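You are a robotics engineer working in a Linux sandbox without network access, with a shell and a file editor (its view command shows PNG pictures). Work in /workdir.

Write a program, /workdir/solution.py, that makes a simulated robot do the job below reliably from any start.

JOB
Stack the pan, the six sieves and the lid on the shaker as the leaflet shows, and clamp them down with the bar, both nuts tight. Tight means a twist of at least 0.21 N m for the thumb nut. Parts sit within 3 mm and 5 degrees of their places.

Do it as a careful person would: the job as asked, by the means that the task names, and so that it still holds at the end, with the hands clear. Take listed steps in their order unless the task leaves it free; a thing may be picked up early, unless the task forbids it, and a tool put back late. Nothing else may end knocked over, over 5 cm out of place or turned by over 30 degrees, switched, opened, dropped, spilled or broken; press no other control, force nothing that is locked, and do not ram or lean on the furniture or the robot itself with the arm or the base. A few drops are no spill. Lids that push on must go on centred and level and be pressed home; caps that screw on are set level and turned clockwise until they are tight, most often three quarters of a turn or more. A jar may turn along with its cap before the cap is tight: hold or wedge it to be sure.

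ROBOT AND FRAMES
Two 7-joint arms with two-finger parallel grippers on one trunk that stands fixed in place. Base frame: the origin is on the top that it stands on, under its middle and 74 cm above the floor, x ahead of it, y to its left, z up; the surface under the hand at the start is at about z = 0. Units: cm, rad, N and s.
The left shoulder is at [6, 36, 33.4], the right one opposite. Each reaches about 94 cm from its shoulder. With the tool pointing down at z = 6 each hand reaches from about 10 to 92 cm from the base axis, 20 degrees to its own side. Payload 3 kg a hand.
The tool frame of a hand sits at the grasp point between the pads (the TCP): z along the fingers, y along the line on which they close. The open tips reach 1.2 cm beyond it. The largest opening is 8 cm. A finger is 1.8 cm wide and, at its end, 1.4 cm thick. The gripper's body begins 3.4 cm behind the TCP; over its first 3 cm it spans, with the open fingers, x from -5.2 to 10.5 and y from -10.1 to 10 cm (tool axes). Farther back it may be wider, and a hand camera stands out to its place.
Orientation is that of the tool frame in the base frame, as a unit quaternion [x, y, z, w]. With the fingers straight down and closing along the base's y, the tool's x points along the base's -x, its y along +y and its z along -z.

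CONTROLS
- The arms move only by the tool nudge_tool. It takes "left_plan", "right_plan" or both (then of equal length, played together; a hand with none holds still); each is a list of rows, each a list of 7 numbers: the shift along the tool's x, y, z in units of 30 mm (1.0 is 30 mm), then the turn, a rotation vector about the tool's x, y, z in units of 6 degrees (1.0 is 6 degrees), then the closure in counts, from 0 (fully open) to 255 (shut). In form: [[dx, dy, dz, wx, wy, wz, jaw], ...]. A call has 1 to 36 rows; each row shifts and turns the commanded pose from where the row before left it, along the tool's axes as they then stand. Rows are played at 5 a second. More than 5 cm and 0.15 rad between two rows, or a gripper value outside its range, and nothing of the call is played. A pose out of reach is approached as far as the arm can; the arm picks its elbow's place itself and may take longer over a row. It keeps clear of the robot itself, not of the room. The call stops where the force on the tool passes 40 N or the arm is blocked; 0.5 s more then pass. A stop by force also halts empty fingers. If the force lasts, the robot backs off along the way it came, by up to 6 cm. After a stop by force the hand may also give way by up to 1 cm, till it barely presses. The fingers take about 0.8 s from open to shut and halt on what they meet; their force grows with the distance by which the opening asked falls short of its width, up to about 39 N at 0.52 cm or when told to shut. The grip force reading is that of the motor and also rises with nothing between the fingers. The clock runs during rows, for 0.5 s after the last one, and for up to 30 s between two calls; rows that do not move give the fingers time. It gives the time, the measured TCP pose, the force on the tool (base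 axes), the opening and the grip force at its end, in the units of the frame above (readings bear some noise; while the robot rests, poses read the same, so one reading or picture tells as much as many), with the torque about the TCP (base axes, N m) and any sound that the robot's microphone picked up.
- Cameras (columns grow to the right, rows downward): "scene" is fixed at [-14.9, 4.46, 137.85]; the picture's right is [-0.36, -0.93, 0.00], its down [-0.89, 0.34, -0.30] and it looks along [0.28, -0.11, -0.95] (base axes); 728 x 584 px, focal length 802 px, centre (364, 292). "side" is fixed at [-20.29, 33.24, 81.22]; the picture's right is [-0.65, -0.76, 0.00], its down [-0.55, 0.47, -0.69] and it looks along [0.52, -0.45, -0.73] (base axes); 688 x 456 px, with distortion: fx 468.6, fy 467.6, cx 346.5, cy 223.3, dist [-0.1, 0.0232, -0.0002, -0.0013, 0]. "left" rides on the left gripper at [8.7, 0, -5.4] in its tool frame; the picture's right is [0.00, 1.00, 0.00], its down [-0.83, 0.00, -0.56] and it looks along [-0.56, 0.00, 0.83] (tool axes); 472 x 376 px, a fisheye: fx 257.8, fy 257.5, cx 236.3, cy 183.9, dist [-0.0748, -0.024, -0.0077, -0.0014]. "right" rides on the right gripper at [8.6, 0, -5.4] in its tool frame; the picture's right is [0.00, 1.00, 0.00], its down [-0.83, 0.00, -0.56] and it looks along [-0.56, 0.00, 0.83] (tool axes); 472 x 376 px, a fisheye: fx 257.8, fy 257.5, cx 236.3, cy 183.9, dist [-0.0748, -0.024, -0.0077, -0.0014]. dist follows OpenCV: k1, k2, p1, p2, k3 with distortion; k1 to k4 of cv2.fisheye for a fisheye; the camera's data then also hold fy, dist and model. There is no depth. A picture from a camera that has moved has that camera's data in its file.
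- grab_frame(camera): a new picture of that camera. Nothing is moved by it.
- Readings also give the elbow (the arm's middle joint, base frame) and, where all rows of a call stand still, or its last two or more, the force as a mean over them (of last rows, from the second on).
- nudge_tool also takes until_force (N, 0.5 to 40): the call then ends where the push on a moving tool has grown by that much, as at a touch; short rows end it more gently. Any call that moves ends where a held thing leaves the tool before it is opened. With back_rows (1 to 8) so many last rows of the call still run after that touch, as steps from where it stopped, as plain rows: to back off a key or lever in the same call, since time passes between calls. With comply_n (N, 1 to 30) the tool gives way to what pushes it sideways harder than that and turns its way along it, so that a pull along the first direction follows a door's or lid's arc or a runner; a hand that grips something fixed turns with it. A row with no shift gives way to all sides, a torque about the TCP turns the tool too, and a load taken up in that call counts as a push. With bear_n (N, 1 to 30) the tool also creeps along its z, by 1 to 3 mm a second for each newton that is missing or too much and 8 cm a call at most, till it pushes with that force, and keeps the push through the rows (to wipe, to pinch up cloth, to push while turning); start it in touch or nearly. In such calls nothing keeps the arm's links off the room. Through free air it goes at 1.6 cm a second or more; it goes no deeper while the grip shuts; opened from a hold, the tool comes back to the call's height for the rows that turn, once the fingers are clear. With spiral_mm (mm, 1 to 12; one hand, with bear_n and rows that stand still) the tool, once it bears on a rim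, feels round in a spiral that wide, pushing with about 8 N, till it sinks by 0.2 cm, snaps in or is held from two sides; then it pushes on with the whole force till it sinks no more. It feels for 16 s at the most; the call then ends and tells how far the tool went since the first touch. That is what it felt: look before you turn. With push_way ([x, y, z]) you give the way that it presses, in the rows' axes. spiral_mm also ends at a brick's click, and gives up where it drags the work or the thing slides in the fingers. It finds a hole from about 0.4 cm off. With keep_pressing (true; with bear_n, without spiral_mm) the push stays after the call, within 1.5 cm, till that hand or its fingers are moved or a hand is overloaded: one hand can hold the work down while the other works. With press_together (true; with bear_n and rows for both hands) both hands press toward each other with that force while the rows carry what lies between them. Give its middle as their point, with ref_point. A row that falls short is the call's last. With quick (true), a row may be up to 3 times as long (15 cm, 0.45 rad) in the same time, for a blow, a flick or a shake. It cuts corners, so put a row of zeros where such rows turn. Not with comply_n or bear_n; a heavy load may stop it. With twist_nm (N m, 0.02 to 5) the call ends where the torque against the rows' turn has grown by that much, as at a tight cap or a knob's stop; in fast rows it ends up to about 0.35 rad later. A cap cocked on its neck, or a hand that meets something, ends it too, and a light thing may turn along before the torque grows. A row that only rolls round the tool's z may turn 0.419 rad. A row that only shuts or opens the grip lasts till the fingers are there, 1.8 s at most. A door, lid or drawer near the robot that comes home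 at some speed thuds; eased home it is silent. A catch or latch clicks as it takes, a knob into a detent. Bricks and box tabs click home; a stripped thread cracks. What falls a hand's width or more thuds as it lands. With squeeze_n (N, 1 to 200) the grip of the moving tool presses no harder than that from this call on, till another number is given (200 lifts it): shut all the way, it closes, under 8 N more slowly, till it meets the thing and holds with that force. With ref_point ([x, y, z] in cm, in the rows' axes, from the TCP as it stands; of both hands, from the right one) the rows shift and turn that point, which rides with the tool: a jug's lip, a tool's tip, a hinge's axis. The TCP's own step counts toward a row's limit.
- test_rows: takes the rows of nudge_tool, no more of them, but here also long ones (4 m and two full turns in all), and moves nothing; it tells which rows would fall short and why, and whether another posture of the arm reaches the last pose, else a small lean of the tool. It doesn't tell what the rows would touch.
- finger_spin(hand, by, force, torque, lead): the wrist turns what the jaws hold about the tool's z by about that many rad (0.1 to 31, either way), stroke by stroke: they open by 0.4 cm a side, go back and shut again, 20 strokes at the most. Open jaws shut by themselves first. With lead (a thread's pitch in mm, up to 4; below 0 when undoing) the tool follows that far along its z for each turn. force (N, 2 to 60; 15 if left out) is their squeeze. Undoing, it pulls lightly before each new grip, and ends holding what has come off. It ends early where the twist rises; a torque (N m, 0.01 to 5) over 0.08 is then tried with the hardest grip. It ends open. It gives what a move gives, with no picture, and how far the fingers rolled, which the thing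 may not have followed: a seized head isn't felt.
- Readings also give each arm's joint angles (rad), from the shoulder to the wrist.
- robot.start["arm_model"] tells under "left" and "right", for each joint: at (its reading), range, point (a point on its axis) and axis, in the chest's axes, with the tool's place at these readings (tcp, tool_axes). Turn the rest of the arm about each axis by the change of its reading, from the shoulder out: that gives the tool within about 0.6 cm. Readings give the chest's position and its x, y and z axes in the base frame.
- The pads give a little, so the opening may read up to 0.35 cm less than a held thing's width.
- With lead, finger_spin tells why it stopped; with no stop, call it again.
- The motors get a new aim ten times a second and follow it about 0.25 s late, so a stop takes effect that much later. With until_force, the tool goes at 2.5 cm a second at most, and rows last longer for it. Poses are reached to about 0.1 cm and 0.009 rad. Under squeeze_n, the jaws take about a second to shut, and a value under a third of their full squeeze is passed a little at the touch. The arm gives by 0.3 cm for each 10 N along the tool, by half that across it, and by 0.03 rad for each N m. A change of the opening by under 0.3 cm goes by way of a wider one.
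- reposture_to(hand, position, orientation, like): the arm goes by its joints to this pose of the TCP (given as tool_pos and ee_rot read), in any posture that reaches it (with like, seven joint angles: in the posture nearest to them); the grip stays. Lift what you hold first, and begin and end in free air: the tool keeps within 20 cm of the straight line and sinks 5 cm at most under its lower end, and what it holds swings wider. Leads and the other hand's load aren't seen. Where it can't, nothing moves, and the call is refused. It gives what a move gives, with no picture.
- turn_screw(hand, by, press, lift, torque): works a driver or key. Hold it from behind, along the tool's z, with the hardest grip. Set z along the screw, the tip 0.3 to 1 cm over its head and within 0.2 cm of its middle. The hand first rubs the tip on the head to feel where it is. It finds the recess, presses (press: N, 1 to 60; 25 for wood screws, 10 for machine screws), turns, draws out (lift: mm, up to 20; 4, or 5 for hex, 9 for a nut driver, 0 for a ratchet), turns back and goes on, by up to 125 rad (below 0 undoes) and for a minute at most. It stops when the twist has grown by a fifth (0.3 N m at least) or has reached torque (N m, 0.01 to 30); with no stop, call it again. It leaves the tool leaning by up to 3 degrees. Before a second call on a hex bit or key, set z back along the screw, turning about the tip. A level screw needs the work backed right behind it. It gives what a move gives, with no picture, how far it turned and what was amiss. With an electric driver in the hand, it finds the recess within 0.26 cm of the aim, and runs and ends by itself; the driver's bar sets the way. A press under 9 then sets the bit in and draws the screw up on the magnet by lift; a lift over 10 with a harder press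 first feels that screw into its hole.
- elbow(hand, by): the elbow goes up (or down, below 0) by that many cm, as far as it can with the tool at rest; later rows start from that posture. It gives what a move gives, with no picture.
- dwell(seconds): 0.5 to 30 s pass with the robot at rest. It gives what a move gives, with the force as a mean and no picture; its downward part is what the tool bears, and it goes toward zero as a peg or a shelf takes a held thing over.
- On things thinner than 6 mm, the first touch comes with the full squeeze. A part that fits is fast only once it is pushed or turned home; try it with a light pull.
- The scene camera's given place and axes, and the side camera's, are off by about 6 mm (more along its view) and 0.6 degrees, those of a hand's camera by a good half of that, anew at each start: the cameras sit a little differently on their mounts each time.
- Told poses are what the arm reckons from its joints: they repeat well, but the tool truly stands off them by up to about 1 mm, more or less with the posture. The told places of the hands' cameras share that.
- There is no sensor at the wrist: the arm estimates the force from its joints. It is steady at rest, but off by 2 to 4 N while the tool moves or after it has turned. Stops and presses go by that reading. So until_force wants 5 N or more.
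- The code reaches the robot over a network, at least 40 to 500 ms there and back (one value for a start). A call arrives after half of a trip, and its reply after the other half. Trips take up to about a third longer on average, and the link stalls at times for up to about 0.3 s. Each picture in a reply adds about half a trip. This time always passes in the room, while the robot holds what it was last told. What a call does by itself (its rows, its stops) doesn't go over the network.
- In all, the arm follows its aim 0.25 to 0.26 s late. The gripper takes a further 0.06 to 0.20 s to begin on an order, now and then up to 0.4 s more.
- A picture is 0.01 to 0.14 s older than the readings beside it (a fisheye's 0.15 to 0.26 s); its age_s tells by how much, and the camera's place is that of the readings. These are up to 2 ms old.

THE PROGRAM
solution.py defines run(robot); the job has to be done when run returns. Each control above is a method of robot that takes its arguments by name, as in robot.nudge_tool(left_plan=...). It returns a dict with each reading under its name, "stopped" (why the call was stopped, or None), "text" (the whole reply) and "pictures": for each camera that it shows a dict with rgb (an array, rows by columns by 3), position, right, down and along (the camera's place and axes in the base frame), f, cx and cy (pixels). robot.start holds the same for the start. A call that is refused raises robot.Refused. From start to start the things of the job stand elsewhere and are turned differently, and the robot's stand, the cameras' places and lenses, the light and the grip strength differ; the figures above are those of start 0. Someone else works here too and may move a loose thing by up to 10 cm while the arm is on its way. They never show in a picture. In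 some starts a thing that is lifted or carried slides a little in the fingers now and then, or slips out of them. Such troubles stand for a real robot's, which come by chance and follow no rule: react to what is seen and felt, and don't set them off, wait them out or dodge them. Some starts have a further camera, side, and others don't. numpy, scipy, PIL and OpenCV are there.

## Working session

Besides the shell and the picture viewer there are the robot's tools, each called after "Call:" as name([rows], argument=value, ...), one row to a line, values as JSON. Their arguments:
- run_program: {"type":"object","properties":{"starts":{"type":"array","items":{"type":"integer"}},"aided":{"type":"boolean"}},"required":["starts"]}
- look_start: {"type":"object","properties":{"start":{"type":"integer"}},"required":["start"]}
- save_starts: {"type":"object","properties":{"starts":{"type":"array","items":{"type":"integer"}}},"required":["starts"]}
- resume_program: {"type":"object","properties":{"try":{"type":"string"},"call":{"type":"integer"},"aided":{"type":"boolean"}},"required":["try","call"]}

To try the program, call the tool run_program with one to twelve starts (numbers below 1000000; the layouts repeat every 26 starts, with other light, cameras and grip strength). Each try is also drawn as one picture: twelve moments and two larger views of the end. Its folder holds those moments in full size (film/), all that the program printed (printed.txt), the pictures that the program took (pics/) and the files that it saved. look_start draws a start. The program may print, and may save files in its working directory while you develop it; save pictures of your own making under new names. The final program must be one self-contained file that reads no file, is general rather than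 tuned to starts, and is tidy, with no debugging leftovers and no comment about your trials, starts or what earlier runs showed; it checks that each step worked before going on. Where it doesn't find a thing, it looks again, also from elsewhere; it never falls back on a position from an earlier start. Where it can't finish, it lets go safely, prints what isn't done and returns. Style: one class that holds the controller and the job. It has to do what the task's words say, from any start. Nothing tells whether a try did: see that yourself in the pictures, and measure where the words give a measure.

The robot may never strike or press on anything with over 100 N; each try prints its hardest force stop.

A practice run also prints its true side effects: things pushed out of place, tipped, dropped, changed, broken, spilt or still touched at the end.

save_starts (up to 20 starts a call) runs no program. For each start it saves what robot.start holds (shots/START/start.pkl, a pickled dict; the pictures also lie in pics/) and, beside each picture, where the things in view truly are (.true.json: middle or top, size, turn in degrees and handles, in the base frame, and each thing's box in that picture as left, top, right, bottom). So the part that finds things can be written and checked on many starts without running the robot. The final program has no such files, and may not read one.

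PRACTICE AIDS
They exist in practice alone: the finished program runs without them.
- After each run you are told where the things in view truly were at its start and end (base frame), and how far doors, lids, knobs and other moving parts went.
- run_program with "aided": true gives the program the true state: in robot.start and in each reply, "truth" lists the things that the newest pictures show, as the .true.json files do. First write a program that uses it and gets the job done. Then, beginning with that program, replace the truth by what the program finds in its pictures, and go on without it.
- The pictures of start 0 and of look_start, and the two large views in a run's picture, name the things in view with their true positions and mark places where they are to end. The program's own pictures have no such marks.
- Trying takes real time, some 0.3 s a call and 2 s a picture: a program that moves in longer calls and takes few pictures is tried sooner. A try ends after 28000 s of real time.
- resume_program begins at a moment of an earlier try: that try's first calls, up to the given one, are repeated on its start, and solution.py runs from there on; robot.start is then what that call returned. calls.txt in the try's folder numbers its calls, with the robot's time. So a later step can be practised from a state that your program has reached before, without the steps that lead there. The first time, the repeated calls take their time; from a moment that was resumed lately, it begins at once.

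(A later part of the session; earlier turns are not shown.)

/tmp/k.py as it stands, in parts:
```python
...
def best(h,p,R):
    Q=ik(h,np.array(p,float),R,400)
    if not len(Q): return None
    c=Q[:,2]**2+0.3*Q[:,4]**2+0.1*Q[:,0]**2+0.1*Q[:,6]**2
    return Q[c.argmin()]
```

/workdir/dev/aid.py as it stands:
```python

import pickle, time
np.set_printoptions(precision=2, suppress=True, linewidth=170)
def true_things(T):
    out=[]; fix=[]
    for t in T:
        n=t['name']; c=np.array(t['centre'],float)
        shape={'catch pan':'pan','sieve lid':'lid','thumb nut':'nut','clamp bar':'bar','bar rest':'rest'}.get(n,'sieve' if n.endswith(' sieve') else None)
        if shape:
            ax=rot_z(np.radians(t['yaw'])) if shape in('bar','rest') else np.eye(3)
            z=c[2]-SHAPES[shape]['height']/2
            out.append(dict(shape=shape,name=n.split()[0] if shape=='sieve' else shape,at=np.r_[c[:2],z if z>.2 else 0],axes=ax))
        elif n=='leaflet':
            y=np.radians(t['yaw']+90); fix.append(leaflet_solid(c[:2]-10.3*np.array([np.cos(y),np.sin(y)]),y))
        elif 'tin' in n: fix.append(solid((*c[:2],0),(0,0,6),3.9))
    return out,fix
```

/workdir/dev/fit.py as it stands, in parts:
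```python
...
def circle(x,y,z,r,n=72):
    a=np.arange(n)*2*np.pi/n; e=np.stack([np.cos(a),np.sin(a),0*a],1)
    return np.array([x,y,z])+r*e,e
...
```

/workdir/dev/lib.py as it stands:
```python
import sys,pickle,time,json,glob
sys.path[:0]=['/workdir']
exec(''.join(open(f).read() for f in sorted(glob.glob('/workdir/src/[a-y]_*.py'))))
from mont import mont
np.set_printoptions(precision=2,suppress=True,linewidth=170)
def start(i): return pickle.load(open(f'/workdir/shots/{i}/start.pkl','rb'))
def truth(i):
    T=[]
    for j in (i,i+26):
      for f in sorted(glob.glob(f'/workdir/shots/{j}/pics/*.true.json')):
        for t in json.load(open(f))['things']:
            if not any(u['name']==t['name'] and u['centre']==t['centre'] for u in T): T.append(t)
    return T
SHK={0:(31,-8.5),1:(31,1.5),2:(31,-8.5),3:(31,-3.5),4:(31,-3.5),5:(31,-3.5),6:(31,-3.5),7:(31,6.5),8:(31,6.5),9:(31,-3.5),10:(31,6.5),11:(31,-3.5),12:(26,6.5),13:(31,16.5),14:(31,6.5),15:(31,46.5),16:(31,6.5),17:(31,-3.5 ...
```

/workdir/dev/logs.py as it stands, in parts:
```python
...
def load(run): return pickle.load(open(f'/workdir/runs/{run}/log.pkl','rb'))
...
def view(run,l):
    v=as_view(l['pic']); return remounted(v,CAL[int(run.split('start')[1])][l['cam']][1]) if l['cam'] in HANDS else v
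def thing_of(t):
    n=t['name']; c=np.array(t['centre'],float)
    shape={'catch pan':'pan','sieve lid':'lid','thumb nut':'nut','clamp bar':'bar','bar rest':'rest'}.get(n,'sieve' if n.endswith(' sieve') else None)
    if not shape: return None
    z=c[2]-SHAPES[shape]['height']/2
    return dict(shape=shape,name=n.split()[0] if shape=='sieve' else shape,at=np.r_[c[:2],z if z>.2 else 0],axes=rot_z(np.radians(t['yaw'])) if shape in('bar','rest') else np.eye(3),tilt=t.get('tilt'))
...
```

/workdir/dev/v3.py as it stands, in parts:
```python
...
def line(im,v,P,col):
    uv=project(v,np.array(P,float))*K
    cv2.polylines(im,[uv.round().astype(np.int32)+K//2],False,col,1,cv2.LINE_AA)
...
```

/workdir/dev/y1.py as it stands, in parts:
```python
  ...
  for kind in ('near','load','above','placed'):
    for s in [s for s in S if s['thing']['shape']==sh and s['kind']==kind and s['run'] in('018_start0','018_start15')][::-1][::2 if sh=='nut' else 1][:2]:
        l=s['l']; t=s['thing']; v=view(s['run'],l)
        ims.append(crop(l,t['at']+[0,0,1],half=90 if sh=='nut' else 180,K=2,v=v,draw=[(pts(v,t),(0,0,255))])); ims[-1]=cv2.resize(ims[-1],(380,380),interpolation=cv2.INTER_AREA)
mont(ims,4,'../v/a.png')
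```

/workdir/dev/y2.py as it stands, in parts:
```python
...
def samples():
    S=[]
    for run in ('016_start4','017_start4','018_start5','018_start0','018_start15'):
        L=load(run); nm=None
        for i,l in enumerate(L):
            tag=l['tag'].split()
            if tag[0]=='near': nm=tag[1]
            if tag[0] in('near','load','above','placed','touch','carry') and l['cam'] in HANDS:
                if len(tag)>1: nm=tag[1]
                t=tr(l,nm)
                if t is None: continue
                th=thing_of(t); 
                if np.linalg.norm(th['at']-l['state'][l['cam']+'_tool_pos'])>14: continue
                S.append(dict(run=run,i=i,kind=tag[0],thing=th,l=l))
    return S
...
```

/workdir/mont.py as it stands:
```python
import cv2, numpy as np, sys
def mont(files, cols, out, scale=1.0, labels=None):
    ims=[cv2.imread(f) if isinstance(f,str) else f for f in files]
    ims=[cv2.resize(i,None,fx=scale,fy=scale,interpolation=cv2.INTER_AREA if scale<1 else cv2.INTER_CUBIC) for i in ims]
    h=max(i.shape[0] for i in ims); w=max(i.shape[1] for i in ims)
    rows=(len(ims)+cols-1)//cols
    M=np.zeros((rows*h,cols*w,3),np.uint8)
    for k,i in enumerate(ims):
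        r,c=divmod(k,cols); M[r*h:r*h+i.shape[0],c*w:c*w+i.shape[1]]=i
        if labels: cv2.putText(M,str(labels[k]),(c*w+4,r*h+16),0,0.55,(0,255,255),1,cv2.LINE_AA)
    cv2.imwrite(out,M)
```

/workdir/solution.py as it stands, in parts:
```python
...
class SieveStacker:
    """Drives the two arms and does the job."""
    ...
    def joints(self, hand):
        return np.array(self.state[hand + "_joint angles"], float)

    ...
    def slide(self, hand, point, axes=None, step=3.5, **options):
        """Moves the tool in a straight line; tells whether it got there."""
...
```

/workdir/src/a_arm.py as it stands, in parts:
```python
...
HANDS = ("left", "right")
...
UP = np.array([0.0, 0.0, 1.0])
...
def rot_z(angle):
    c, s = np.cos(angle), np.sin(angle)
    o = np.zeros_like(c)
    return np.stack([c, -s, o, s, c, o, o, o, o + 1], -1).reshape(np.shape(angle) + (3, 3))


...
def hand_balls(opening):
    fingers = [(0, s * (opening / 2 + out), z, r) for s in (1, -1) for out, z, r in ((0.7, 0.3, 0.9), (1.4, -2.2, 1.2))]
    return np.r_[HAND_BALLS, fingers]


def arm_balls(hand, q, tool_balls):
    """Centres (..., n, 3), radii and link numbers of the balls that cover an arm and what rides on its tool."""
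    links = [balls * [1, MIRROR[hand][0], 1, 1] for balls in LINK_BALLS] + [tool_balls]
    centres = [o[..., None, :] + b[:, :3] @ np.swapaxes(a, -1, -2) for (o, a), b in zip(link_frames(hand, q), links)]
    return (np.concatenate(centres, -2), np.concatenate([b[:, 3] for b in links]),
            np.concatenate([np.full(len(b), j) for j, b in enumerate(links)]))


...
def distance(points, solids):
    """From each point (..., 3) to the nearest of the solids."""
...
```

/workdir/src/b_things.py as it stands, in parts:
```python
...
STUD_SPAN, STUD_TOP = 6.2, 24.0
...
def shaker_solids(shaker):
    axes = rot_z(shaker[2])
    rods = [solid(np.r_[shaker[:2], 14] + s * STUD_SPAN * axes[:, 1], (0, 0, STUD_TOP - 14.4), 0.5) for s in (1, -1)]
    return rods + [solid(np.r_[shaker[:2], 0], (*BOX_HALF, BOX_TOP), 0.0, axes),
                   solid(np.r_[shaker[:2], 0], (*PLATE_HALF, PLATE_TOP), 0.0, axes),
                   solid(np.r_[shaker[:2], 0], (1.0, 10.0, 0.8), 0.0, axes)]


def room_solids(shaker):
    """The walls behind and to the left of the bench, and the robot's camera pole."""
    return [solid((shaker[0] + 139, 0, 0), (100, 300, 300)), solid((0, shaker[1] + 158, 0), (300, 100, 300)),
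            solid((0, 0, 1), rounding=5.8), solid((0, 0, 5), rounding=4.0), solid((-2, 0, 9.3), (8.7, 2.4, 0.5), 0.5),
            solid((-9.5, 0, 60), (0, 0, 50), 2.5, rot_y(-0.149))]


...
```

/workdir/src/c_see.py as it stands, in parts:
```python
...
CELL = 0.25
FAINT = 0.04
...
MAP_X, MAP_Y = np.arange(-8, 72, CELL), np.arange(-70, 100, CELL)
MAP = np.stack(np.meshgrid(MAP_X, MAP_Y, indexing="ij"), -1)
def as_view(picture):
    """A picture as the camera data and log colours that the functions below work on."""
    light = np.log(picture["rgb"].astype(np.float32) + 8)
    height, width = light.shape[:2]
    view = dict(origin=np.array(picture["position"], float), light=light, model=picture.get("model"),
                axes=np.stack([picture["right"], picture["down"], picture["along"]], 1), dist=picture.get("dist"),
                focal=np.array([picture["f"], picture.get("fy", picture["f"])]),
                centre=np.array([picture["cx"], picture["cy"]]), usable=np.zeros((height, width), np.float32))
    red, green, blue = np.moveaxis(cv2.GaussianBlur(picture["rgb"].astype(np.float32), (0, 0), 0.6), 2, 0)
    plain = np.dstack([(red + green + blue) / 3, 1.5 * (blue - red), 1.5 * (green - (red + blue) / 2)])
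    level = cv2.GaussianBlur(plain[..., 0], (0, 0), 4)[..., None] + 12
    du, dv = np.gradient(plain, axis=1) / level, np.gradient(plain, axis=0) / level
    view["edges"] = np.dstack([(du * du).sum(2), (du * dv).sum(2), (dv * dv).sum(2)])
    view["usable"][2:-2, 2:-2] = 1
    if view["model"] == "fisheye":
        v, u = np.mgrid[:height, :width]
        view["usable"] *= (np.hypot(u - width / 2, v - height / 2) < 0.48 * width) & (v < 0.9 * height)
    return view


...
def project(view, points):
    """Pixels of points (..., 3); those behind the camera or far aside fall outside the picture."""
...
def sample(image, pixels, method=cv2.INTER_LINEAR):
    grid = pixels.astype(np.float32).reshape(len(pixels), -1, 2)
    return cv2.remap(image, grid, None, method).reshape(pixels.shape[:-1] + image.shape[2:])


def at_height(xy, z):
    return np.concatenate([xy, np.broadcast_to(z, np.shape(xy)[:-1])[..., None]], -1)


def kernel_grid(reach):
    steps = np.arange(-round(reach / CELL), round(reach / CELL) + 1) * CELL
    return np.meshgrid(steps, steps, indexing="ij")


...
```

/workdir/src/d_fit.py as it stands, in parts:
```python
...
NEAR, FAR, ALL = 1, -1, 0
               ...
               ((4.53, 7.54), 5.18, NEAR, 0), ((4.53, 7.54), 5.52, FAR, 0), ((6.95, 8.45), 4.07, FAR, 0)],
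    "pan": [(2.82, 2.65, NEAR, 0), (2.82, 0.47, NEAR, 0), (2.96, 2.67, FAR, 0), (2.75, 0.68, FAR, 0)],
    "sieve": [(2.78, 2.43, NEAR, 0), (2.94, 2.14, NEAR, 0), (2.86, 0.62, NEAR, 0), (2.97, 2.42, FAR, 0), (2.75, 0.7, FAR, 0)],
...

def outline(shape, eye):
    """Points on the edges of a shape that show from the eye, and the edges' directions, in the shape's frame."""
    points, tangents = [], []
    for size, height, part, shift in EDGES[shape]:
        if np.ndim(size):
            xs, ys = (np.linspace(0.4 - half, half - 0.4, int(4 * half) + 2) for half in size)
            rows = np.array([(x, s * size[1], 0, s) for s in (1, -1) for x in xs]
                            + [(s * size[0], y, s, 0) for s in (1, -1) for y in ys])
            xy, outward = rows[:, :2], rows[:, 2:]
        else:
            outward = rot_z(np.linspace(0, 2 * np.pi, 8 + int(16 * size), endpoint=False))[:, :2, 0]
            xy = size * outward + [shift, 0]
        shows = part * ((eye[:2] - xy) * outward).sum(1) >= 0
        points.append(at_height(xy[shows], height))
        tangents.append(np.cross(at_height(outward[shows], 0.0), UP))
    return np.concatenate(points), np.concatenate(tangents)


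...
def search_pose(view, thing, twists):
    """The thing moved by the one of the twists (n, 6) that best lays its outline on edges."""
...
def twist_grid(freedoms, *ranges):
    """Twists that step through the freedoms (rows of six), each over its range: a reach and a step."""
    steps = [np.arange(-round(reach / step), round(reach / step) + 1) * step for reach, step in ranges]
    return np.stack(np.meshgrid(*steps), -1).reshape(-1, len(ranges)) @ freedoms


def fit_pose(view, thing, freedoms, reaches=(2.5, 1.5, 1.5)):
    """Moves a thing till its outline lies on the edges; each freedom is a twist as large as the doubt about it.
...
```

```bash
cd /workdir; python - <<'E'
s=open('src/d_fit.py').read()
i=s.index('    "pan": [(2.82'); j=s.index('def outline')
s=s[:i]+'''    "pan": [(2.8, 2.61, NEAR, 0), (2.82, 0.48, NEAR, 0), (2.94, 2.68, FAR, 0), (2.75, 0.71, FAR, 0)],
    "sieve": [(2.79, 2.43, NEAR, 0), (2.94, 2.13, NEAR, 0), (2.91, 0.75, NEAR, 0), (2.96, 2.44, FAR, 0), (2.75, 0.7, FAR, 0)],
    "lid": [(2.88, 1.02, NEAR, 0), (1.55, 0.94, NEAR, 0), (0.94, 3.02, NEAR, 0),
            (2.91, 0.96, FAR, 0), (1.55, 1.41, FAR, 0), (0.7, 3.18, FAR, 0)],
    "nut": [(1.43, 1.82, NEAR, 0), (1.46, 0.55, NEAR, 0), (1.43, 1.78, FAR, 0), (0.42, 1.79, ALL, 0)],
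    "bar": [((7.69, 1.59), 0.0, NEAR, 0), ((7.69, 1.59), 1.14, FAR, 0), (1.0, 1.17, ALL, 0),
            (0.48, 1.16, ALL, STUD_SPAN), (0.48, 1.16, ALL, -STUD_SPAN)],
}


'''+s[j:]
open('src/d_fit.py','w').write(s)
E
cd dev; python - <<'E'
from lib import *
for i in range(26):
    T=truth(i); b=[t for t in T if t['name']=='clamp bar']; r=[t for t in T if t['name']=='bar rest']; tins=[t['centre'][:2] for t in T if 'tin' in t['name']]; lf=[(t['centre'],t['yaw']) for t in T if t['name']=='leaflet']
    P=np.array([t['centre'] for t in T if any(k in t['name'] for k in('sieve','pan','nut','clamp'))])-np.r_[SHK[i],0]
    print(i,SHK[i],[(t['centre'],t['yaw'],t['tilt']) for t in b],[(t['centre'][:2],t['yaw']) for t in r],P.min(0)[:2],P.max(0)[:2],len(P),[(np.array(t)-SHK[i]).tolist() for t in tins])
E
```

```text
0 (31, -8.5) [([39.6, 6.9, 0.6], -14.0, 0)] [([43.0, 15.0], -90.0)] [-13.6 -38.3] [26.3 28. ] 11 [[34.0, -45.0]]
1 (31, 1.5) [([12.7, 4.2, 0.6], -70.0, 0)] [] [-18.3 -37.8] [20.  40.4] 11 [[34.0, -45.0]]
2 (31, -8.5) [([41.7, 3.3, 0.6], -174.0, 0)] [([43.0, 15.0], -90.0)] [-17.3 -38.8] [16.7 41.4] 11 [[34.0, -45.0]]
3 (31, -3.5) [([41.8, 35.7, 0.6], 151.0, 0)] [([43.0, 20.0], -90.0)] [-13.8 -34.7] [14.1 39.2] 11 []
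4 (31, -3.5) [([49.7, 29.1, 0.6], -7.0, 0)] [([43.0, 20.0], -90.0)] [-23.8 -36.6] [21.6 32.6] 11 [[34.0, -45.0]]
5 (31, -3.5) [([46.5, 6.2, 1.8], -88.0, 9)] [([44.8, 12.5], -98.0)] [-19.2 -35.5] [15.5 32.5] 11 []
6 (31, -3.5) [([38.9, 29.9, 1.6], -25.0, 12)] [([43.0, 23.3], -89.0)] [-19.  -39.8] [17.9 33.4] 11 [[34.0, -45.0]]
7 (31, 6.5) [([45.5, 36.0, 1.8], 81.0, 9)] [([43.0, 30.7], -91.0)] [-27.1 -33.2] [18.9 29.5] 11 []
8 (31, 6.5) [([35.0, 27.4, 1.5], 142.0, 6)] [([28.0, 33.8], -53.0)] [-11.2 -38.2] [17.3 30.5] 11 [[34.0, -45.0]]
9 (31, -3.5) [([44.2, 28.0, 0.6], -9.0, 0)] [] [-17.6 -27.4] [22.9 38.5] 11 []
10 (31, 6.5) [([52.6, 39.0, 0.6], 67.0, 0)] [] [-25.3 -36.9] [21.6 39.4] 11 [[34.0, -45.0]]
11 (31, -3.5) [([31.1, 11.9, 0.6], 163.0, 0)] [([43.0, 20.0], -90.0)] [-24.5 -22.9] [14.5 28.1] 11 [[34.0, -45.0], [35.0, -55.5]]
12 (26, 6.5) [([28.6, 35.1, 1.3], 175.0, 5)] [([38.0, 30.0], -90.0)] [-13.1 -30.6] [18.4 39.6] 11 []
13 (31, 16.5) [([48.4, 35.4, 0.6], -89.0, 0)] [([43.0, 40.0], -90.0)] [-19.7 -37.5] [17.8 42.1] 11 []
14 (31, 6.5) [([34.5, 44.2, 0.6], 164.0, 0)] [([43.0, 30.0], -90.0)] [-19.4 -28.1] [24.9 37.7] 11 [[34.0, -45.0]]
15 (31, 46.5) [([34.7, 66.0, 0.6], 116.0, 0)] [] [-19.4 -30.6] [24.5 34.1] 11 [[34.0, -45.0], [35.0, -55.5]]
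16 (31, 6.5) [([27.3, 44.3, 0.6], 154.0, 0)] [([43.0, 30.0], -90.0)] [-17.7 -31.2] [13.7 37.8] 11 [[34.0, -45.0]]
17 (31, -3.5) [([51.9, 27.2, 0.6], 7.0, 0)] [([42.9, 19.2], -94.0)] [-17.  -29.7] [20.9 36.3] 11 []
18 (31, 16.5) [([43.5, 15.9, 0.6], -77.0, 0)] [([43.0, 40.0], -90.0)] [-14.6 -38.3] [19.8 34. ] 11 [[34.0, -45.0]]
19 (31, 6.5) [([55.0, 36.3, 0.6], -21.0, 0)] [([43.0, 30.0], -90.0)] [-20.3 -37.7] [24.  39.4] 11 [[34.0, -45.0]]
20 (31, 6.5) [([40.1, 28.9, 2.0], -54.0, 0)] [([40.1, 28.9], -54.0)] [-15.  -40.5] [14.8 31.7] 11 []
21 (31, 26.5) [([43.1, 55.9, 1.8], 125.0, 9)] [] [-19.6 -34.6] [15.9 31.5] 11 []
22 (26, 31.5) [([44.7, 66.6, 1.5], 46.0, 6)] [] [-15.6 -30.4] [20.  35.1] 11 []
23 (31, -3.5) [([43.5, 17.4, 2.0], -94.0, 0)] [([43.5, 17.4], -94.0)] [-16.  -36.6] [13.6 29.4] 11 []
24 (31, -8.5) [([45.3, 15.5, 2.0], -82.0, 0)] [([45.3, 15.5], -82.0)] [-20.8 -28.5] [14.3 36.7] 11 [[34.0, -45.0]]
25 (26, 1.5) [([28.3, 41.7, 1.4], -88.0, 6)] [] [-15.2 -38.5] [14.3 40.2] 11 []
```

```bash
cd /workdir; cat > src/e_spot.py <<'E'


# ---------------------------------------------------------------- spotting things on the bench

# The height at which a shape's main outline lies, and that outline's radius or half sides.
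CONTOURS = {"sieve": (2.45, 2.85), "lid": (1.0, 2.9), "nut": (1.5, 1.45), "bar": (1.0, (7.7, 1.6)),
            "rest": (1.2, (4.6, 2.5)), "tin": (9.0, 3.72)}
LEVEL = np.eye(6)[[0, 1, 5]]


def edge_field(view, height):
    """For each cell of the map at that height, the doubled direction of the edge there, as long as the edge is clear."""
    pixels = project(view, at_height(MAP, height))
    plain = cv2.GaussianBlur(sample(view["plain"], pixels), (0, 0), 0.6)
    level = cv2.GaussianBlur(plain[..., :1], (0, 0), 3)[..., None] + 12
    dx, dy = np.gradient(plain, axis=0) / level, np.gradient(plain, axis=1) / level
    xx, xy, yy = (dx * dx).sum(2), (dx * dy).sum(2), (dy * dy).sum(2)
    return np.dstack([xx - yy, 2 * xy]) * (cv2.erode(sample(view["usable"], pixels), None) / (xx + yy + FAINT ** 2))[..., None]


def contour_kernel(size, yaw):
    """The edge field that a circle or a rectangle would leave, scaled to a sum of one."""
    x, y = kernel_grid(np.max(size) + 1)
    if np.ndim(size):
        along, across = np.moveaxis(abs(np.dstack([x, y]) @ rot_z(yaw)[:2, :2]) - size, 2, 0)
        off, normal = np.maximum(along, across), yaw + np.pi / 2 * (across > along)
    else:
        off, normal = np.hypot(x, y) - size, np.arctan2(y, x)
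    weight = np.exp(-(off / (0.45 if np.ndim(size) else 0.25)) ** 2)
    return [(weight * wave(2 * normal) / weight.sum()).astype(np.float32) for wave in (np.cos, np.sin)]


def likely_places(view, shape, count):
    """The things of a shape, at the few places where its contour shows best."""
    height, size = CONTOURS[shape]
    field, yaws = edge_field(view, height), np.radians(np.arange(0, 180, 6 if np.ndim(size) else 180))
    scores = np.array([sum(cv2.filter2D(field[..., k], -1, kernel) for k, kernel in enumerate(contour_kernel(size, yaw)))
                       for yaw in yaws])
    score = scores.max(0)
    peaks = np.argwhere((score == cv2.dilate(score, np.ones((15, 15)))) & (score > 0.1))
    peaks = sorted(map(tuple, peaks), key=lambda cell: -score[cell])[:count]
    return [dict(shape=shape, at=np.r_[MAP[cell], 0], axes=rot_z(yaws[scores[:, cell[0], cell[1]].argmax()]), hough=score[cell]) for cell in peaks]
E
python - <<'E'
s=open('src/c_see.py').read()
s=s.replace('''    view["edges"] =''','''    view["plain"] = plain
    view["edges"] =''')
open('src/c_see.py','w').write(s)
s=open('src/e_spot.py').read()
s=s.replace("cv2.GaussianBlur(plain[..., :1], (0, 0), 3)[..., None]","cv2.GaussianBlur(plain[..., 0], (0, 0), 3)[..., None]")
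open('src/e_spot.py','w').write(s)
E
cd dev; cat > z1.py <<'E'
from logs import *
ims=[]
for run,i in (('018_start5',0),('018_start15',0),('018_start0',0),('018_start5',4),('018_start15',5),('018_start0',11)):
    l=load(run)[i]; v=view(run,l); t=time.time()
    o=sample(l['pic']['rgb'],project(v,at_height(MAP,1.5)))[:,:,::-1].copy(); o=(255*(o/255.)**.7).astype(np.uint8)
    for sh,n,col in (('sieve',12,(0,0,255)),('lid',3,(255,0,255)),('nut',6,(0,255,0)),('bar',3,(255,255,0)),('rest',2,(0,255,255)),('tin',2,(255,0,0))):
        for c in likely_places(v,sh,n):
            u=((c['at'][1]-MAP_Y[0])/CELL,(c['at'][0]-MAP_X[0])/CELL); cv2.putText(o,f"{sh[0]}{c['hough']*100:.0f}",(int(u[0])-8,int(u[1])+{'lid':-8,'nut':12}.get(sh,2)),0,.4,col,1,cv2.LINE_AA)
    print(time.time()-t); ims.append(o)
mont(ims,2,'../v/a.png',1.15)
E
python z1.py
```

```text
2.046876907348633
1.9934077262878418
2.003872871398926
2.0194389820098877
2.052347421646118
2.0935378074645996
```

View /workdir/v/a.png

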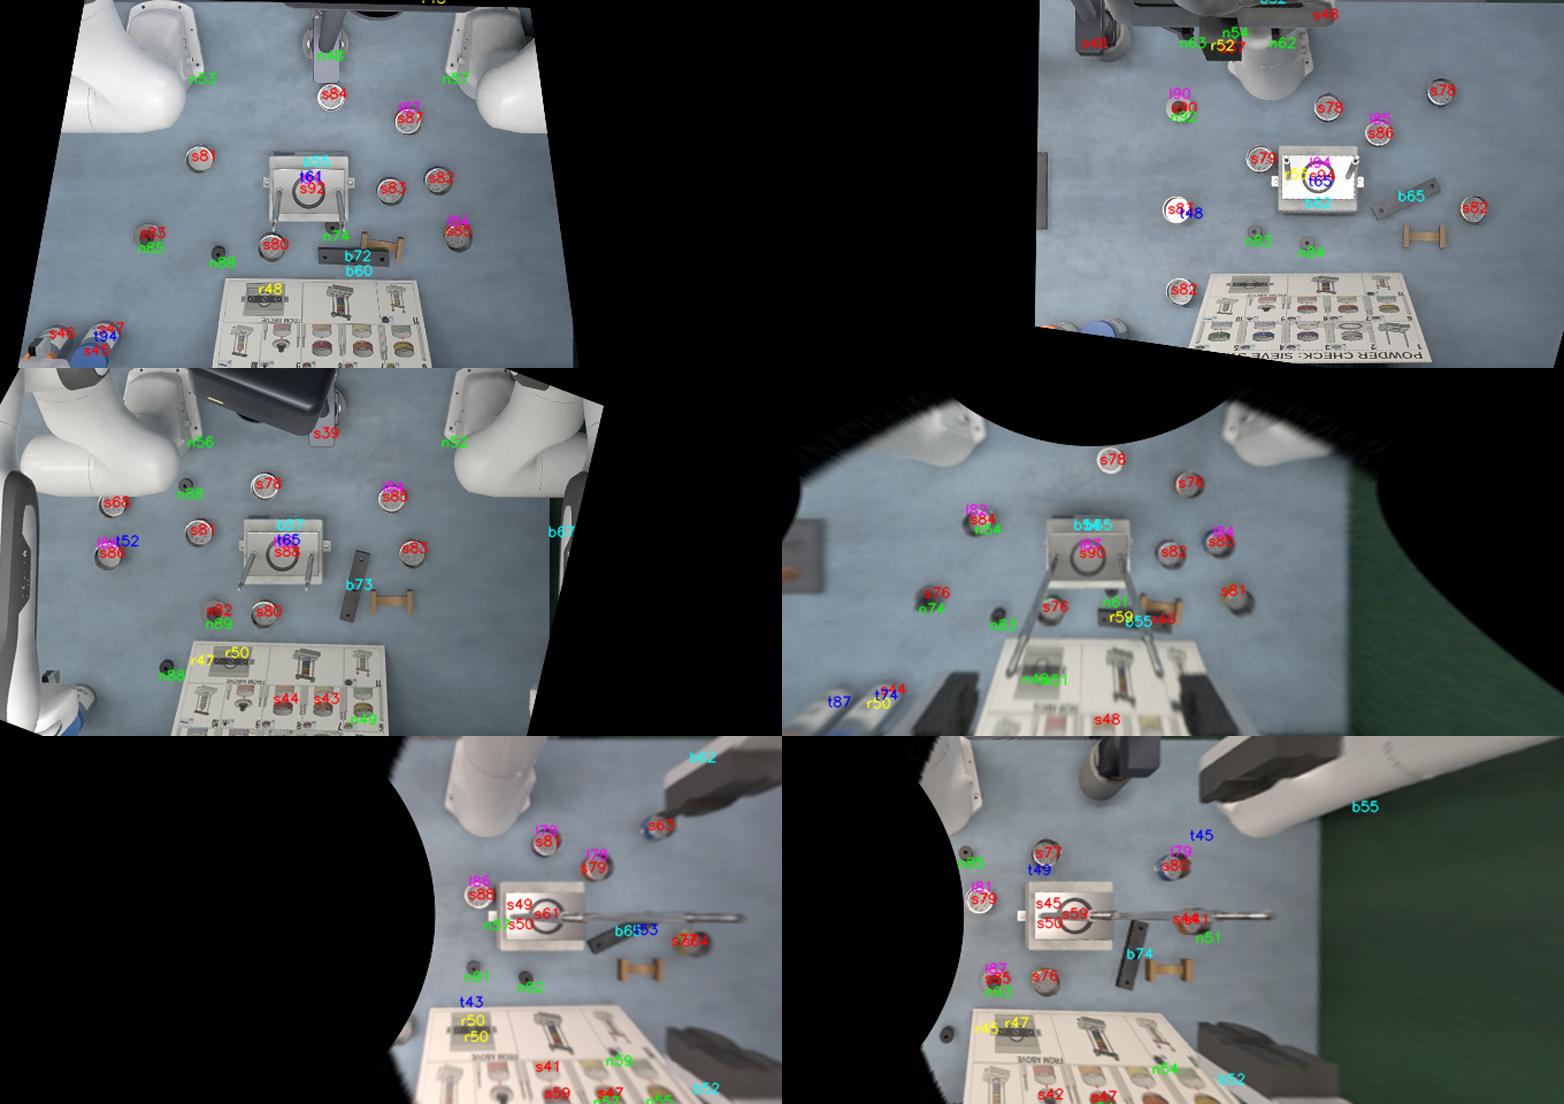

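```bash
cd /workdir; cat >> src/e_spot.py <<'E'


def chroma(colours):
    """Red and blue against green, on a log scale that calms down in the dark."""
    light = np.log(colours + 10.0)
    return light[..., ::2] - light[..., 1:2]


def bench_colour(view, around):
    """The bench's colour in this picture, from the open bench within reach of a place."""
    spots = MAP[::6, ::6][np.linalg.norm(MAP[::6, ::6] - around[:2], axis=2) < 22]
    pixels = project(view, at_height(spots, 0.0))
    colours = sample(view["rgb"], pixels)[sample(view["usable"], pixels) > 0.99]
    blueness = chroma(colours) @ [-1, 1]
    return np.median(colours[blueness > np.median(blueness)], 0)


def band_colour(view, thing):
    """The colour of the wall of a sieve or the pan, with the bench taken for grey, and its height in pixels."""
    eye = (view["origin"] - thing["at"]) @ thing["axes"]
    outward = rot_z(np.arctan2(eye[1], eye[0]) + np.linspace(-0.8, 0.8, 15))[:, :, 0]
    pixels = project(view, thing["at"] + (2.92 * outward + np.multiply.outer([[0.75], [1.15], [1.45], [1.75], [2.13]], UP)) @ thing["axes"].T)
    height = np.linalg.norm(pixels[0, 7] - pixels[-1, 7]) * (np.hypot(*eye[:2]) > 4) * (sample(view["usable"], pixels).min() > 0.99)
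    bench = bench_colour(view, thing["at"])
    colours = sample(view["rgb"], pixels[1:-1]).reshape(-1, 3) * bench.mean() / bench
    return np.median(chroma(colours), 0), height, np.median(colours)/bench.mean(), chroma(bench)
E
python - <<'E'
s=open('src/c_see.py').read()
s=s.replace('''    view["plain"] = plain''','''    view["plain"], view["rgb"] = plain, picture["rgb"].astype(np.float32)''')
open('src/c_see.py','w').write(s)
E
cd dev; cat > z2.py <<'E'
from logs import *
D=[]
def do(v,T,tag,reach):
    for t in T:
        t=thing_of(t)
        if not t or t['shape'] not in('pan','sieve') or t['at'][2]>.3: continue
        if not (sample(v['usable'],project(v,t['at'][None]))>.9).all(): continue
        f=search_pose(v,dict(t,shape='sieve'),twist_grid(LEVEL[:2],(reach,.15),(reach,.15))); f=fit_pose(v,f,LEVEL[:2]*.3)
        c,h,b,bc=band_colour(v,f); D.append((t['name'],c,h,f['match'],b,tag,bc))
for run in ('013_start4','018_start5','018_start15','018_start0','018_start22'):
    for i,l in enumerate(load(run)):
        if l['cam']!='scene' and l['tag'].split()[0] in('calib','top','near','parked') and l['truth']: do(view(run,l),l['truth'],(run,i),.6 if l['cam'] in HANDS else 1.8)
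for i in range(46):
    for c,p in start(i)['pictures'].items():
        if c!='scene':
            f=glob.glob(f'/workdir/shots/{i}/pics/*{c}.true.json')
            if f: do(as_view(p),json.load(open(f[0]))['things'],(i,c),1.5)
pickle.dump(D,open('/tmp/band.pkl','wb'))
E
time python z2.py; cat > z3.py <<'E'
from lib import *
D=pickle.load(open('/tmp/band.pkl','rb')); col=dict(pan=(128,128,128),purple=(200,0,160),blue=(255,80,0),green=(0,170,0),yellow=(0,220,220),orange=(0,130,255),red=(0,0,230)); ims=[]
for lo,hi in((2.5,4),(4,7),(7,99)):
    im=np.full((560,520,3),255,np.uint8); cv2.line(im,(160,0),(160,560),(200,200,200)); cv2.line(im,(0,220),(520,220),(200,200,200))
    for n,c,h,m,b,tag,bc in D:
        if lo<=h<hi and m>.45: cv2.circle(im,(int(160+c[0]*200),int(220-c[1]*200)),3,col[n],1,cv2.LINE_AA)
    ims.append(im)
mont(ims,3,'../v/a.png',1)
for n in col:
    C=np.array([c for k,c,h,m,b,tag,bc in D if k==n and h>5 and m>.45]); print(n,len(C),np.median(C,0),np.percentile(np.degrees(np.arctan2(C[:,1],C[:,0])),[5,50,95]),np.percentile(np.hypot(*C.T),[5,50,95]))
print(np.percentile([d[-1] for d in D],[2,20,50,80,98],axis=0))
E
python z3.py
```

```text
pan 7 [-0.01  0.01] [-50.77 141.56 156.9 ] [0.01 0.02 0.04]
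purple 13 [0.25 0.33] [42.67 54.17 60.54] [0.27 0.41 0.59]
blue 20 [-0.24  0.32] [115.21 124.03 132.3 ] [0.26 0.42 0.52]
green 18 [-0.23 -0.31] [-137.13 -126.7  -119.91] [0.27 0.4  0.59]
yellow 14 [ 0.26 -0.94] [-77.22 -74.78 -73.  ] [0.89 0.98 1.1 ]
orange 22 [ 0.62 -0.54] [-47.09 -41.51 -35.3 ] [0.65 0.83 1.  ]
red 20 [ 0.79 -0.09] [-10.01  -5.93  -0.82] [0.35 0.8  0.94]
[[-0.22  0.04]
 [-0.17  0.08]
 [-0.15  0.1 ]
 [-0.11  0.12]
 [-0.05  0.17]]
real	0m24.830s
user	0m21.655s
sys	0m3.214s
```

View /workdir/v/a.png

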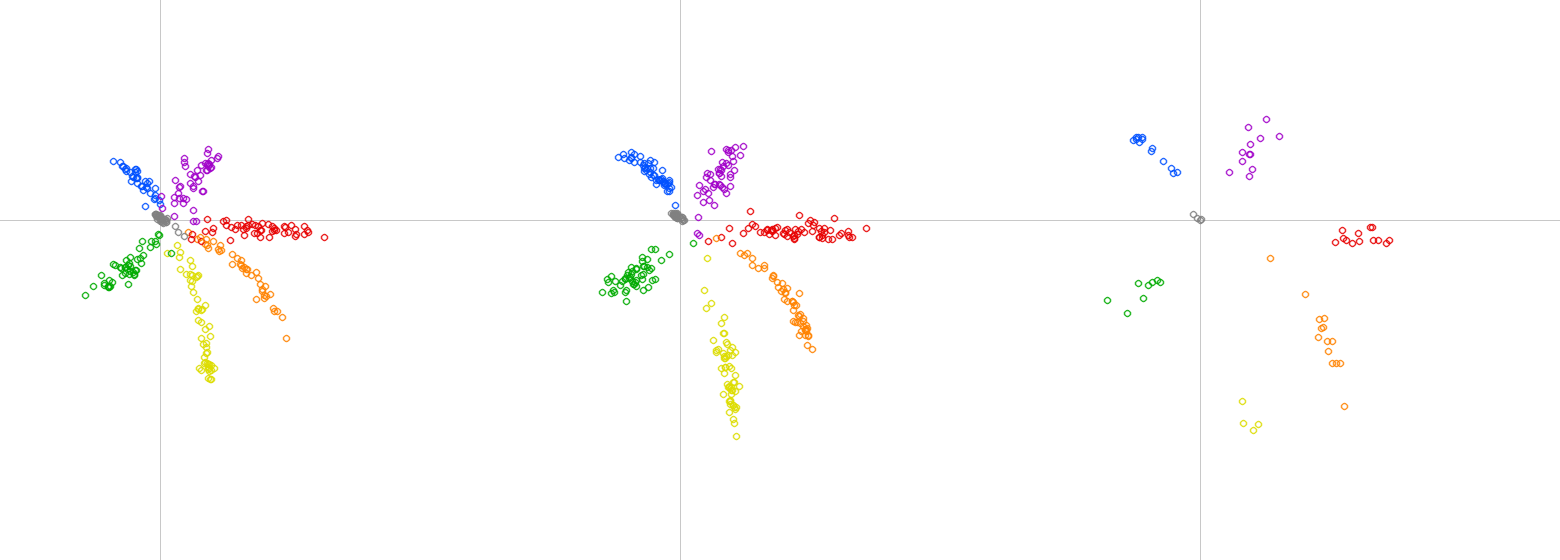

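```bash
cd /workdir; grep -n -B14 -A6 -m1 -E "18\.[0-9] N|arm is blocked|lean" runs/018_start0/printed.txt | cut -c1-330; grep -E "finge" runs/017_start4/printed.txt | cut -c1-600 | head -4; grep -c . runs/018_start0/calls.txt; tail -2 runs/018_start0/calls.txt | cut -c1-200
```

```text
216-repos r [50.23, -9.79, 38.78] w 2.89 F [2.3, 1.4, 1.6] dt2.6 dq0.01  
217-repos r [32.9, 5.89, 48.6] w 2.89 F [1.6, 0.6, -1.0] dt2.0 dq0.04  
218-repos r [41.96, 24.03, 29.59] w 2.89 F [1.8, -0.9, 0.1] dt1.9 dq0.01  
219-nudge r [42.05, 24.01, 3.59] w 2.89 F [-0.6, 0.4, -1.2] dt2.4  
220-nudge r [42.03, 24.02, 1.59] w 2.89 F [0.6, 0.3, 2.6] dt4.7 stopped in row 18 (right hand): the force on the tool changed by as mu 
221-nudge r [42.02, 24.02, 1.59] w 4.78 F [0.4, 0.0, 2.4] dt1.0  
222-nudge r [42.09, 23.94, 29.69] w 4.78 F [0.3, 0.0, 0.5] dt2.5  
223-repos r [48.44, -9.22, 51.16] w 4.78 F [0.9, 1.0, 3.9] dt2.3 dq0.00  
224-repos r [26.81, -35.99, 62.04] w 4.78 F [0.1, 4.9, 8.5] dt2.1 dq0.00  
225-repos l [38.0, 11.99, 29.59] w 4.81 F [2.6, 1.1, 0.3] dt2.2 dq0.02  
226-nudge l [37.98, 11.94, 8.59] w 4.81 F [0.5, 0.5, 0.0] dt2.0  
227-nudge l [38.04, 12.04, 5.09] w 4.81 F [4.1, -0.3, -0.2] dt5.3  
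228-nudge l [38.0, 11.98, 2.62] w 4.81 F [1.2, -0.4, -0.3] dt2.0 stopped in row 7 (left hand): the force on the tool changed by as much 
229-nudge l [38.0, 11.93, 8.6] w 4.81 F [0.9, -0.7, -1.7] dt1.2  
230:nudge l [37.98, 11.78, 26.76] w 4.81 F [-2.4, -0.4, -2.1] dt4.8 stopped in row 21 (left hand): the arm was blocked (forearm on somethi ['the left forearm leant on something, up to 18 N']
231-repos l [38.18, 12.29, 31.21] w 4.81 F [-2.8, -0.2, -2.9] dt2.0 dq0.02  ['the left forearm leant on something, up to 15 N']
232-repos l [38.02, 11.93, 29.63] w 4.81 F [-2.1, 0.4, -0.7] dt1.8 dq0.02  
233-nudge l [38.03, 11.86, 8.64] w 4.81 F [-2.8, 0.7, 0.3] dt2.0  
234-nudge l [38.02, 11.92, 5.05] w 4.81 F [-1.8, 0.7, -1.2] dt1.5  
235-nudge l [37.99, 11.91, 1.61] w 4.81 F [-1.2, -0.8, 0.0] dt2.0  
236-nudge l [37.98, 11.91, 1.6] w 2.91 F [-1.0, -0.6, -0.2] dt1.6  
finge l [30.97, 2.71, 24.21] w 4.54 F [0.8, -1.2, -0.6] dt67.4  ['fingers rolled: 17.802', 'strokes: 7']
finge l [30.98, 2.63, 23.95] w 4.54 F [0.1, -1.0, -0.7] dt65.5  ['fingers rolled: 15.708', 'strokes: 6']
finge l [30.95, 2.74, 23.87] w 4.54 F [-0.1, -0.3, -0.7] dt71.7 the twist at the wrist rose to the torque asked for ['fingers rolled: 10.647', 'strokes: 7', 'stopped: the twist at the wrist rose to the torque asked for']
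finge r [30.98, -9.7, 24.14] w 4.54 F [3.9, -2.7, -0.8] dt68.7  ['fingers rolled: 19.548', 'strokes: 7']
332
331 477.4 s grab_frame
332 477.6 s grab_frame
```

```bash
cd /workdir/dev; cat > z4.py <<'E'
from logs import *
exec(open('aid.py').read())
L=load('018_start0')
for i in (87,88,89,90,91):
    l=L[i]; q=np.array(l['state']['left_joint angles']); print(i,l['tag'],q,l['state']['left_tool_pos'],l['state']['left_elbow'],np.degrees(Rotation.from_quat(l['state']['left_ee_rot']).as_euler('zyx')))
    c,r,k=arm_balls('left',q,hand_balls(4.8)); sh=np.array([31,-8.5,0.])
    for nm,S in (('shaker',shaker_solids(sh)),('room',room_solids(sh)),('leaf',true_things(truth(0))[1])):
        d=distance(c,S)-r; print('   ',nm,[(j,d[k==j].min().round(1)) for j in range(2,7)])
E
python z4.py | sed 's/np.float64//g'
```

```text
87 top [ 0.15 -0.45  0.48  2.58  0.24  0.99 -0.6 ] [38.0, 11.99, 29.59] [-1.8, 33.3, 65.0] [-120.     -0.18 -179.63]
    shaker [(2, (54.7)), (3, (49.5)), (4, (23.3)), (5, (22.7)), (6, (12.6))]
    room [(2, (8.5)), (3, (5.7)), (4, (19.6)), (5, (27.3)), (6, (22.4))]
    leaf [(2, (75.5)), (3, (69.0)), (4, (44.3)), (5, (33.7)), (6, (23.8))]
88 near nut [ 0.07  0.15  0.52  2.71 -0.25  0.31 -0.22] [37.98, 11.94, 8.59] [17.59, 31.1, 63.49] [-120.     -0.1  -179.94]
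    shaker [(2, (45.7)), (3, (36.6)), (4, (11.1)), (5, (11.0)), (6, (6.9))]
    room [(2, (10.3)), (3, (7.9)), (4, (20.2)), (5, (25.9)), (6, (22.4))]
    leaf [(2, (63.0)), (3, (49.3)), (4, (32.4)), (5, (21.3)), (6, (11.5))]
89 top [ 0.15 -0.46  0.48  2.58  0.25  0.98 -0.6 ] [38.02, 11.93, 29.63] [-1.79, 33.3, 64.99] [-120.15   -0.1  -179.94]
    shaker [(2, (54.7)), (3, (49.6)), (4, (23.3)), (5, (22.8)), (6, (12.6))]
    room [(2, (8.5)), (3, (5.7)), (4, (19.5)), (5, (27.4)), (6, (22.4))]
    leaf [(2, (75.5)), (3, (69.1)), (4, (44.4)), (5, (33.8)), (6, (23.8))]
90 near nut [ 0.08  0.15  0.52  2.71 -0.26  0.31 -0.21] [38.03, 11.86, 8.64] [17.61, 31.0, 63.52] [-120.25    0.01 -179.74]
    shaker [(2, (45.7)), (3, (36.6)), (4, (11.0)), (5, (10.8)), (6, (6.8))]
    room [(2, (10.4)), (3, (7.9)), (4, (20.3)), (5, (26.0)), (6, (22.4))]
    leaf [(2, (63.0)), (3, (49.3)), (4, (32.4)), (5, (21.4)), (6, (11.5))]
91 load [ 0.31  0.4   0.2   2.63 -0.6   0.14  0.05] [37.98, 11.91, 1.6] [24.19, 28.41, 59.4] [-120.25   -0.1  -179.94]
    shaker [(2, (39.0)), (3, (31.0)), (4, (12.9)), (5, (10.7)), (6, (6.1))]
    room [(2, (12.9)), (3, (10.3)), (4, (21.2)), (5, (24.6)), (6, (21.9))]
    leaf [(2, (54.4)), (3, (41.0)), (4, (27.9)), (5, (17.3)), (6, (7.6))]
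```

```bash
cd /workdir; python - <<'E'
L=open('runs/018_start0/calls.txt').read().split('\n')
P=[l for l in open('runs/018_start0/printed.txt').read().split('\n')]
k=sum(1 for l in P[:226] if l[:5] in('nudge','repos','REFUS','finge'))
n=0
for l in L:
    if 'grab_frame' not in l and l[:1].isdigit(): n+=1
    if k-2<=n<=k+5: print(n-k,l[:200])
E
cat > dev/e4.py <<'E'

def run(robot):
    np.set_printoptions(precision=2, suppress=True, linewidth=170)
    J=SieveStacker(robot); h='left'; J.opening[h]=4.8; p,a=J.aim[h]
    print(J.joints(h),p)
    for z in (7.5,6.3,5.09,4,3,2.6,5,8.6,12,16,20,24,27,29):
        c=J.state['clock']; J.slide(h,np.r_[38,12,z]); print(z,J.joints(h),J.state['left_elbow'],round(J.state['clock']-c,1),J.state['stopped'],[l for l in J.state['text'].split('\n') if 'leant' in l])
E
cat src/[a-y]_*.py dev/e4.py > solution.py
```

```text
-2 274 394.8 s reposture_to
-1 275 397.0 s reposture_to
-1 276 397.1 s grab_frame
0 277 399.0 s nudge_tool
0 278 399.2 s grab_frame
1 279 404.3 s nudge_tool
2 280 406.3 s nudge_tool
3 281 407.5 s nudge_tool
4 282 412.3 s nudge_tool
5 283 414.3 s reposture_to
```

Call:
resume_program(try="018_start0", call=278)

```text
start 0: the program ran to its end; ended at 412 s after 14 calls; force stops 0; side effects: none; picture: runs/019_start0/film.png
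truly, at the start (base frame, cm): catch pan middle [32.6, -46.8, 1.4], turned -172.0 degrees; purple sieve middle [17.5, -12.7, 1.3], turned -68.0 degrees; blue sieve middle [20.3, 15.0, 1.3], turned -123.0 degrees; green sieve middle [21.5, -46.0, 1.3], turned -158.0 degrees; yellow sieve middle [45.4, -12.8, 1.3], turned 29.0 degrees; orange sieve middle [32.2, 19.5, 1.3], turned -123.0 degrees; red sieve middle [27.7, -27.1, 1.3], turned -140.0 degrees; sieve lid middle [45.6, -23.9, 1.6], turned 29.0 degrees; clamp bar middle [39.6, 6.9, 0.6], turned -14.0 degrees; thumb nut middle [17.4, -30.1, 0.9], turned 142.0 degrees; thumb nut middle [57.3, -34.3, 0.9], turned 40.0 degrees; leaflet middle [61.9, -7.8, 13.3], turned -91.0 degrees; bar rest middle [43.0, 15.0, 0.7], turned -90.0 degrees
truly, at the end (base frame, cm): catch pan middle [31.1, -8.5, 6.8], turned -88.0 degrees; purple sieve middle [31.1, -8.5, 8.9], turned -107.0 degrees; blue sieve middle [31.1, -8.5, 10.9], turned -129.0 degrees; green sieve middle [31.0, -8.5, 12.9], turned -129.0 degrees; yellow sieve middle [31.0, -8.5, 14.9], turned 23.0 degrees; orange sieve middle [31.0, -8.5, 16.9], turned -129.0 degrees; red sieve middle [31.0, -8.5, 18.9], turned -149.0 degrees; sieve lid middle [31.0, -8.6, 21.2], turned -25.0 degrees; clamp bar middle [31.0, -8.6, 21.6], turned -89.0 degrees; thumb nut middle [38.0, 11.9, 0.9], turned 142.0 degrees; thumb nut middle [42.1, 24.1, 0.9], turned 70.0 degrees; bar rest middle [43.0, 15.0, 0.7], turned -90.0 degrees; leaflet middle [61.9, -7.8, 13.3], turned -91.0 degrees
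[ 0.07  0.15  0.52  2.71 -0.25  0.3  -0.23] [37.99 11.95  8.6 ]
7.5 [ 0.1   0.19  0.47  2.71 -0.32  0.28 -0.18] [18.8, 30.89, 63.01] 0.9 None []
6.3 [ 0.14  0.24  0.42  2.69 -0.39  0.25 -0.12] [20.08, 30.69, 62.41] 0.8 None []
5.09 [ 0.18  0.28  0.36  2.68 -0.45  0.22 -0.08] [21.31, 30.31, 61.7] 0.9 None []
4 [ 0.22  0.32  0.31  2.67 -0.5   0.2  -0.04] [22.42, 29.7, 61.01] 0.8 None []
3 [ 0.26  0.35  0.26  2.66 -0.54  0.17 -0.01] [23.11, 29.22, 60.39] 0.9 None []
2.6 [ 0.27  0.36  0.25  2.65 -0.56  0.16  0.01] [23.5, 29.0, 60.1] 0.8 None []
5 [ 0.18  0.28  0.36  2.68 -0.46  0.22 -0.07] [21.4, 30.2, 61.6] 0.9 None []
8.6 [ 0.06  0.15  0.53  2.71 -0.25  0.3  -0.23] [17.5, 31.2, 63.59] 1.0 None []
12 [ 0.01  0.02  0.62  2.73 -0.02  0.4  -0.39] [13.19, 31.09, 64.91] 0.9 None []
16 [ 0.05 -0.13  0.62  2.72  0.16  0.53 -0.52] [8.19, 31.1, 65.6] 1.0 None []
20 [ 0.04 -0.27  0.63  2.7   0.26  0.68 -0.59] [3.9, 31.19, 65.58] 1.1 None []
24 [ 0.07 -0.37  0.59  2.66  0.28  0.81 -0.62] [0.71, 31.8, 65.29] 1.0 None []
27 [ 0.08 -0.43  0.56  2.62  0.29  0.91 -0.63] [-1.21, 32.2, 65.0] 0.8 None []
29 [ 0.09 -0.46  0.54  2.59  0.28  0.97 -0.63] [-2.09, 32.51, 64.81] 0.9 None []
```

```bash
cd /workdir; cat > dev/e4.py <<'E'

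def run(robot):
    np.set_printoptions(precision=2, suppress=True, linewidth=170)
    J=SieveStacker(robot); h='left'; J.opening[h]=4.8; p,a=J.aim[h]
    print(J.joints(h),p,J.state['left_elbow']); print(J.state['text'])
    for z in (3,5,8.6,12,16,20,24,27,29):
        c=J.state['clock']; J.slide(h,np.r_[38,12,z]); print(z,J.joints(h),J.state['left_elbow'],round(J.state['clock']-c,1),J.state['stopped'],[l for l in J.state['text'].split('\n') if 'leant' in l])
E
cat src/[a-y]_*.py dev/e4.py > solution.py
```

```text
(no output)
```

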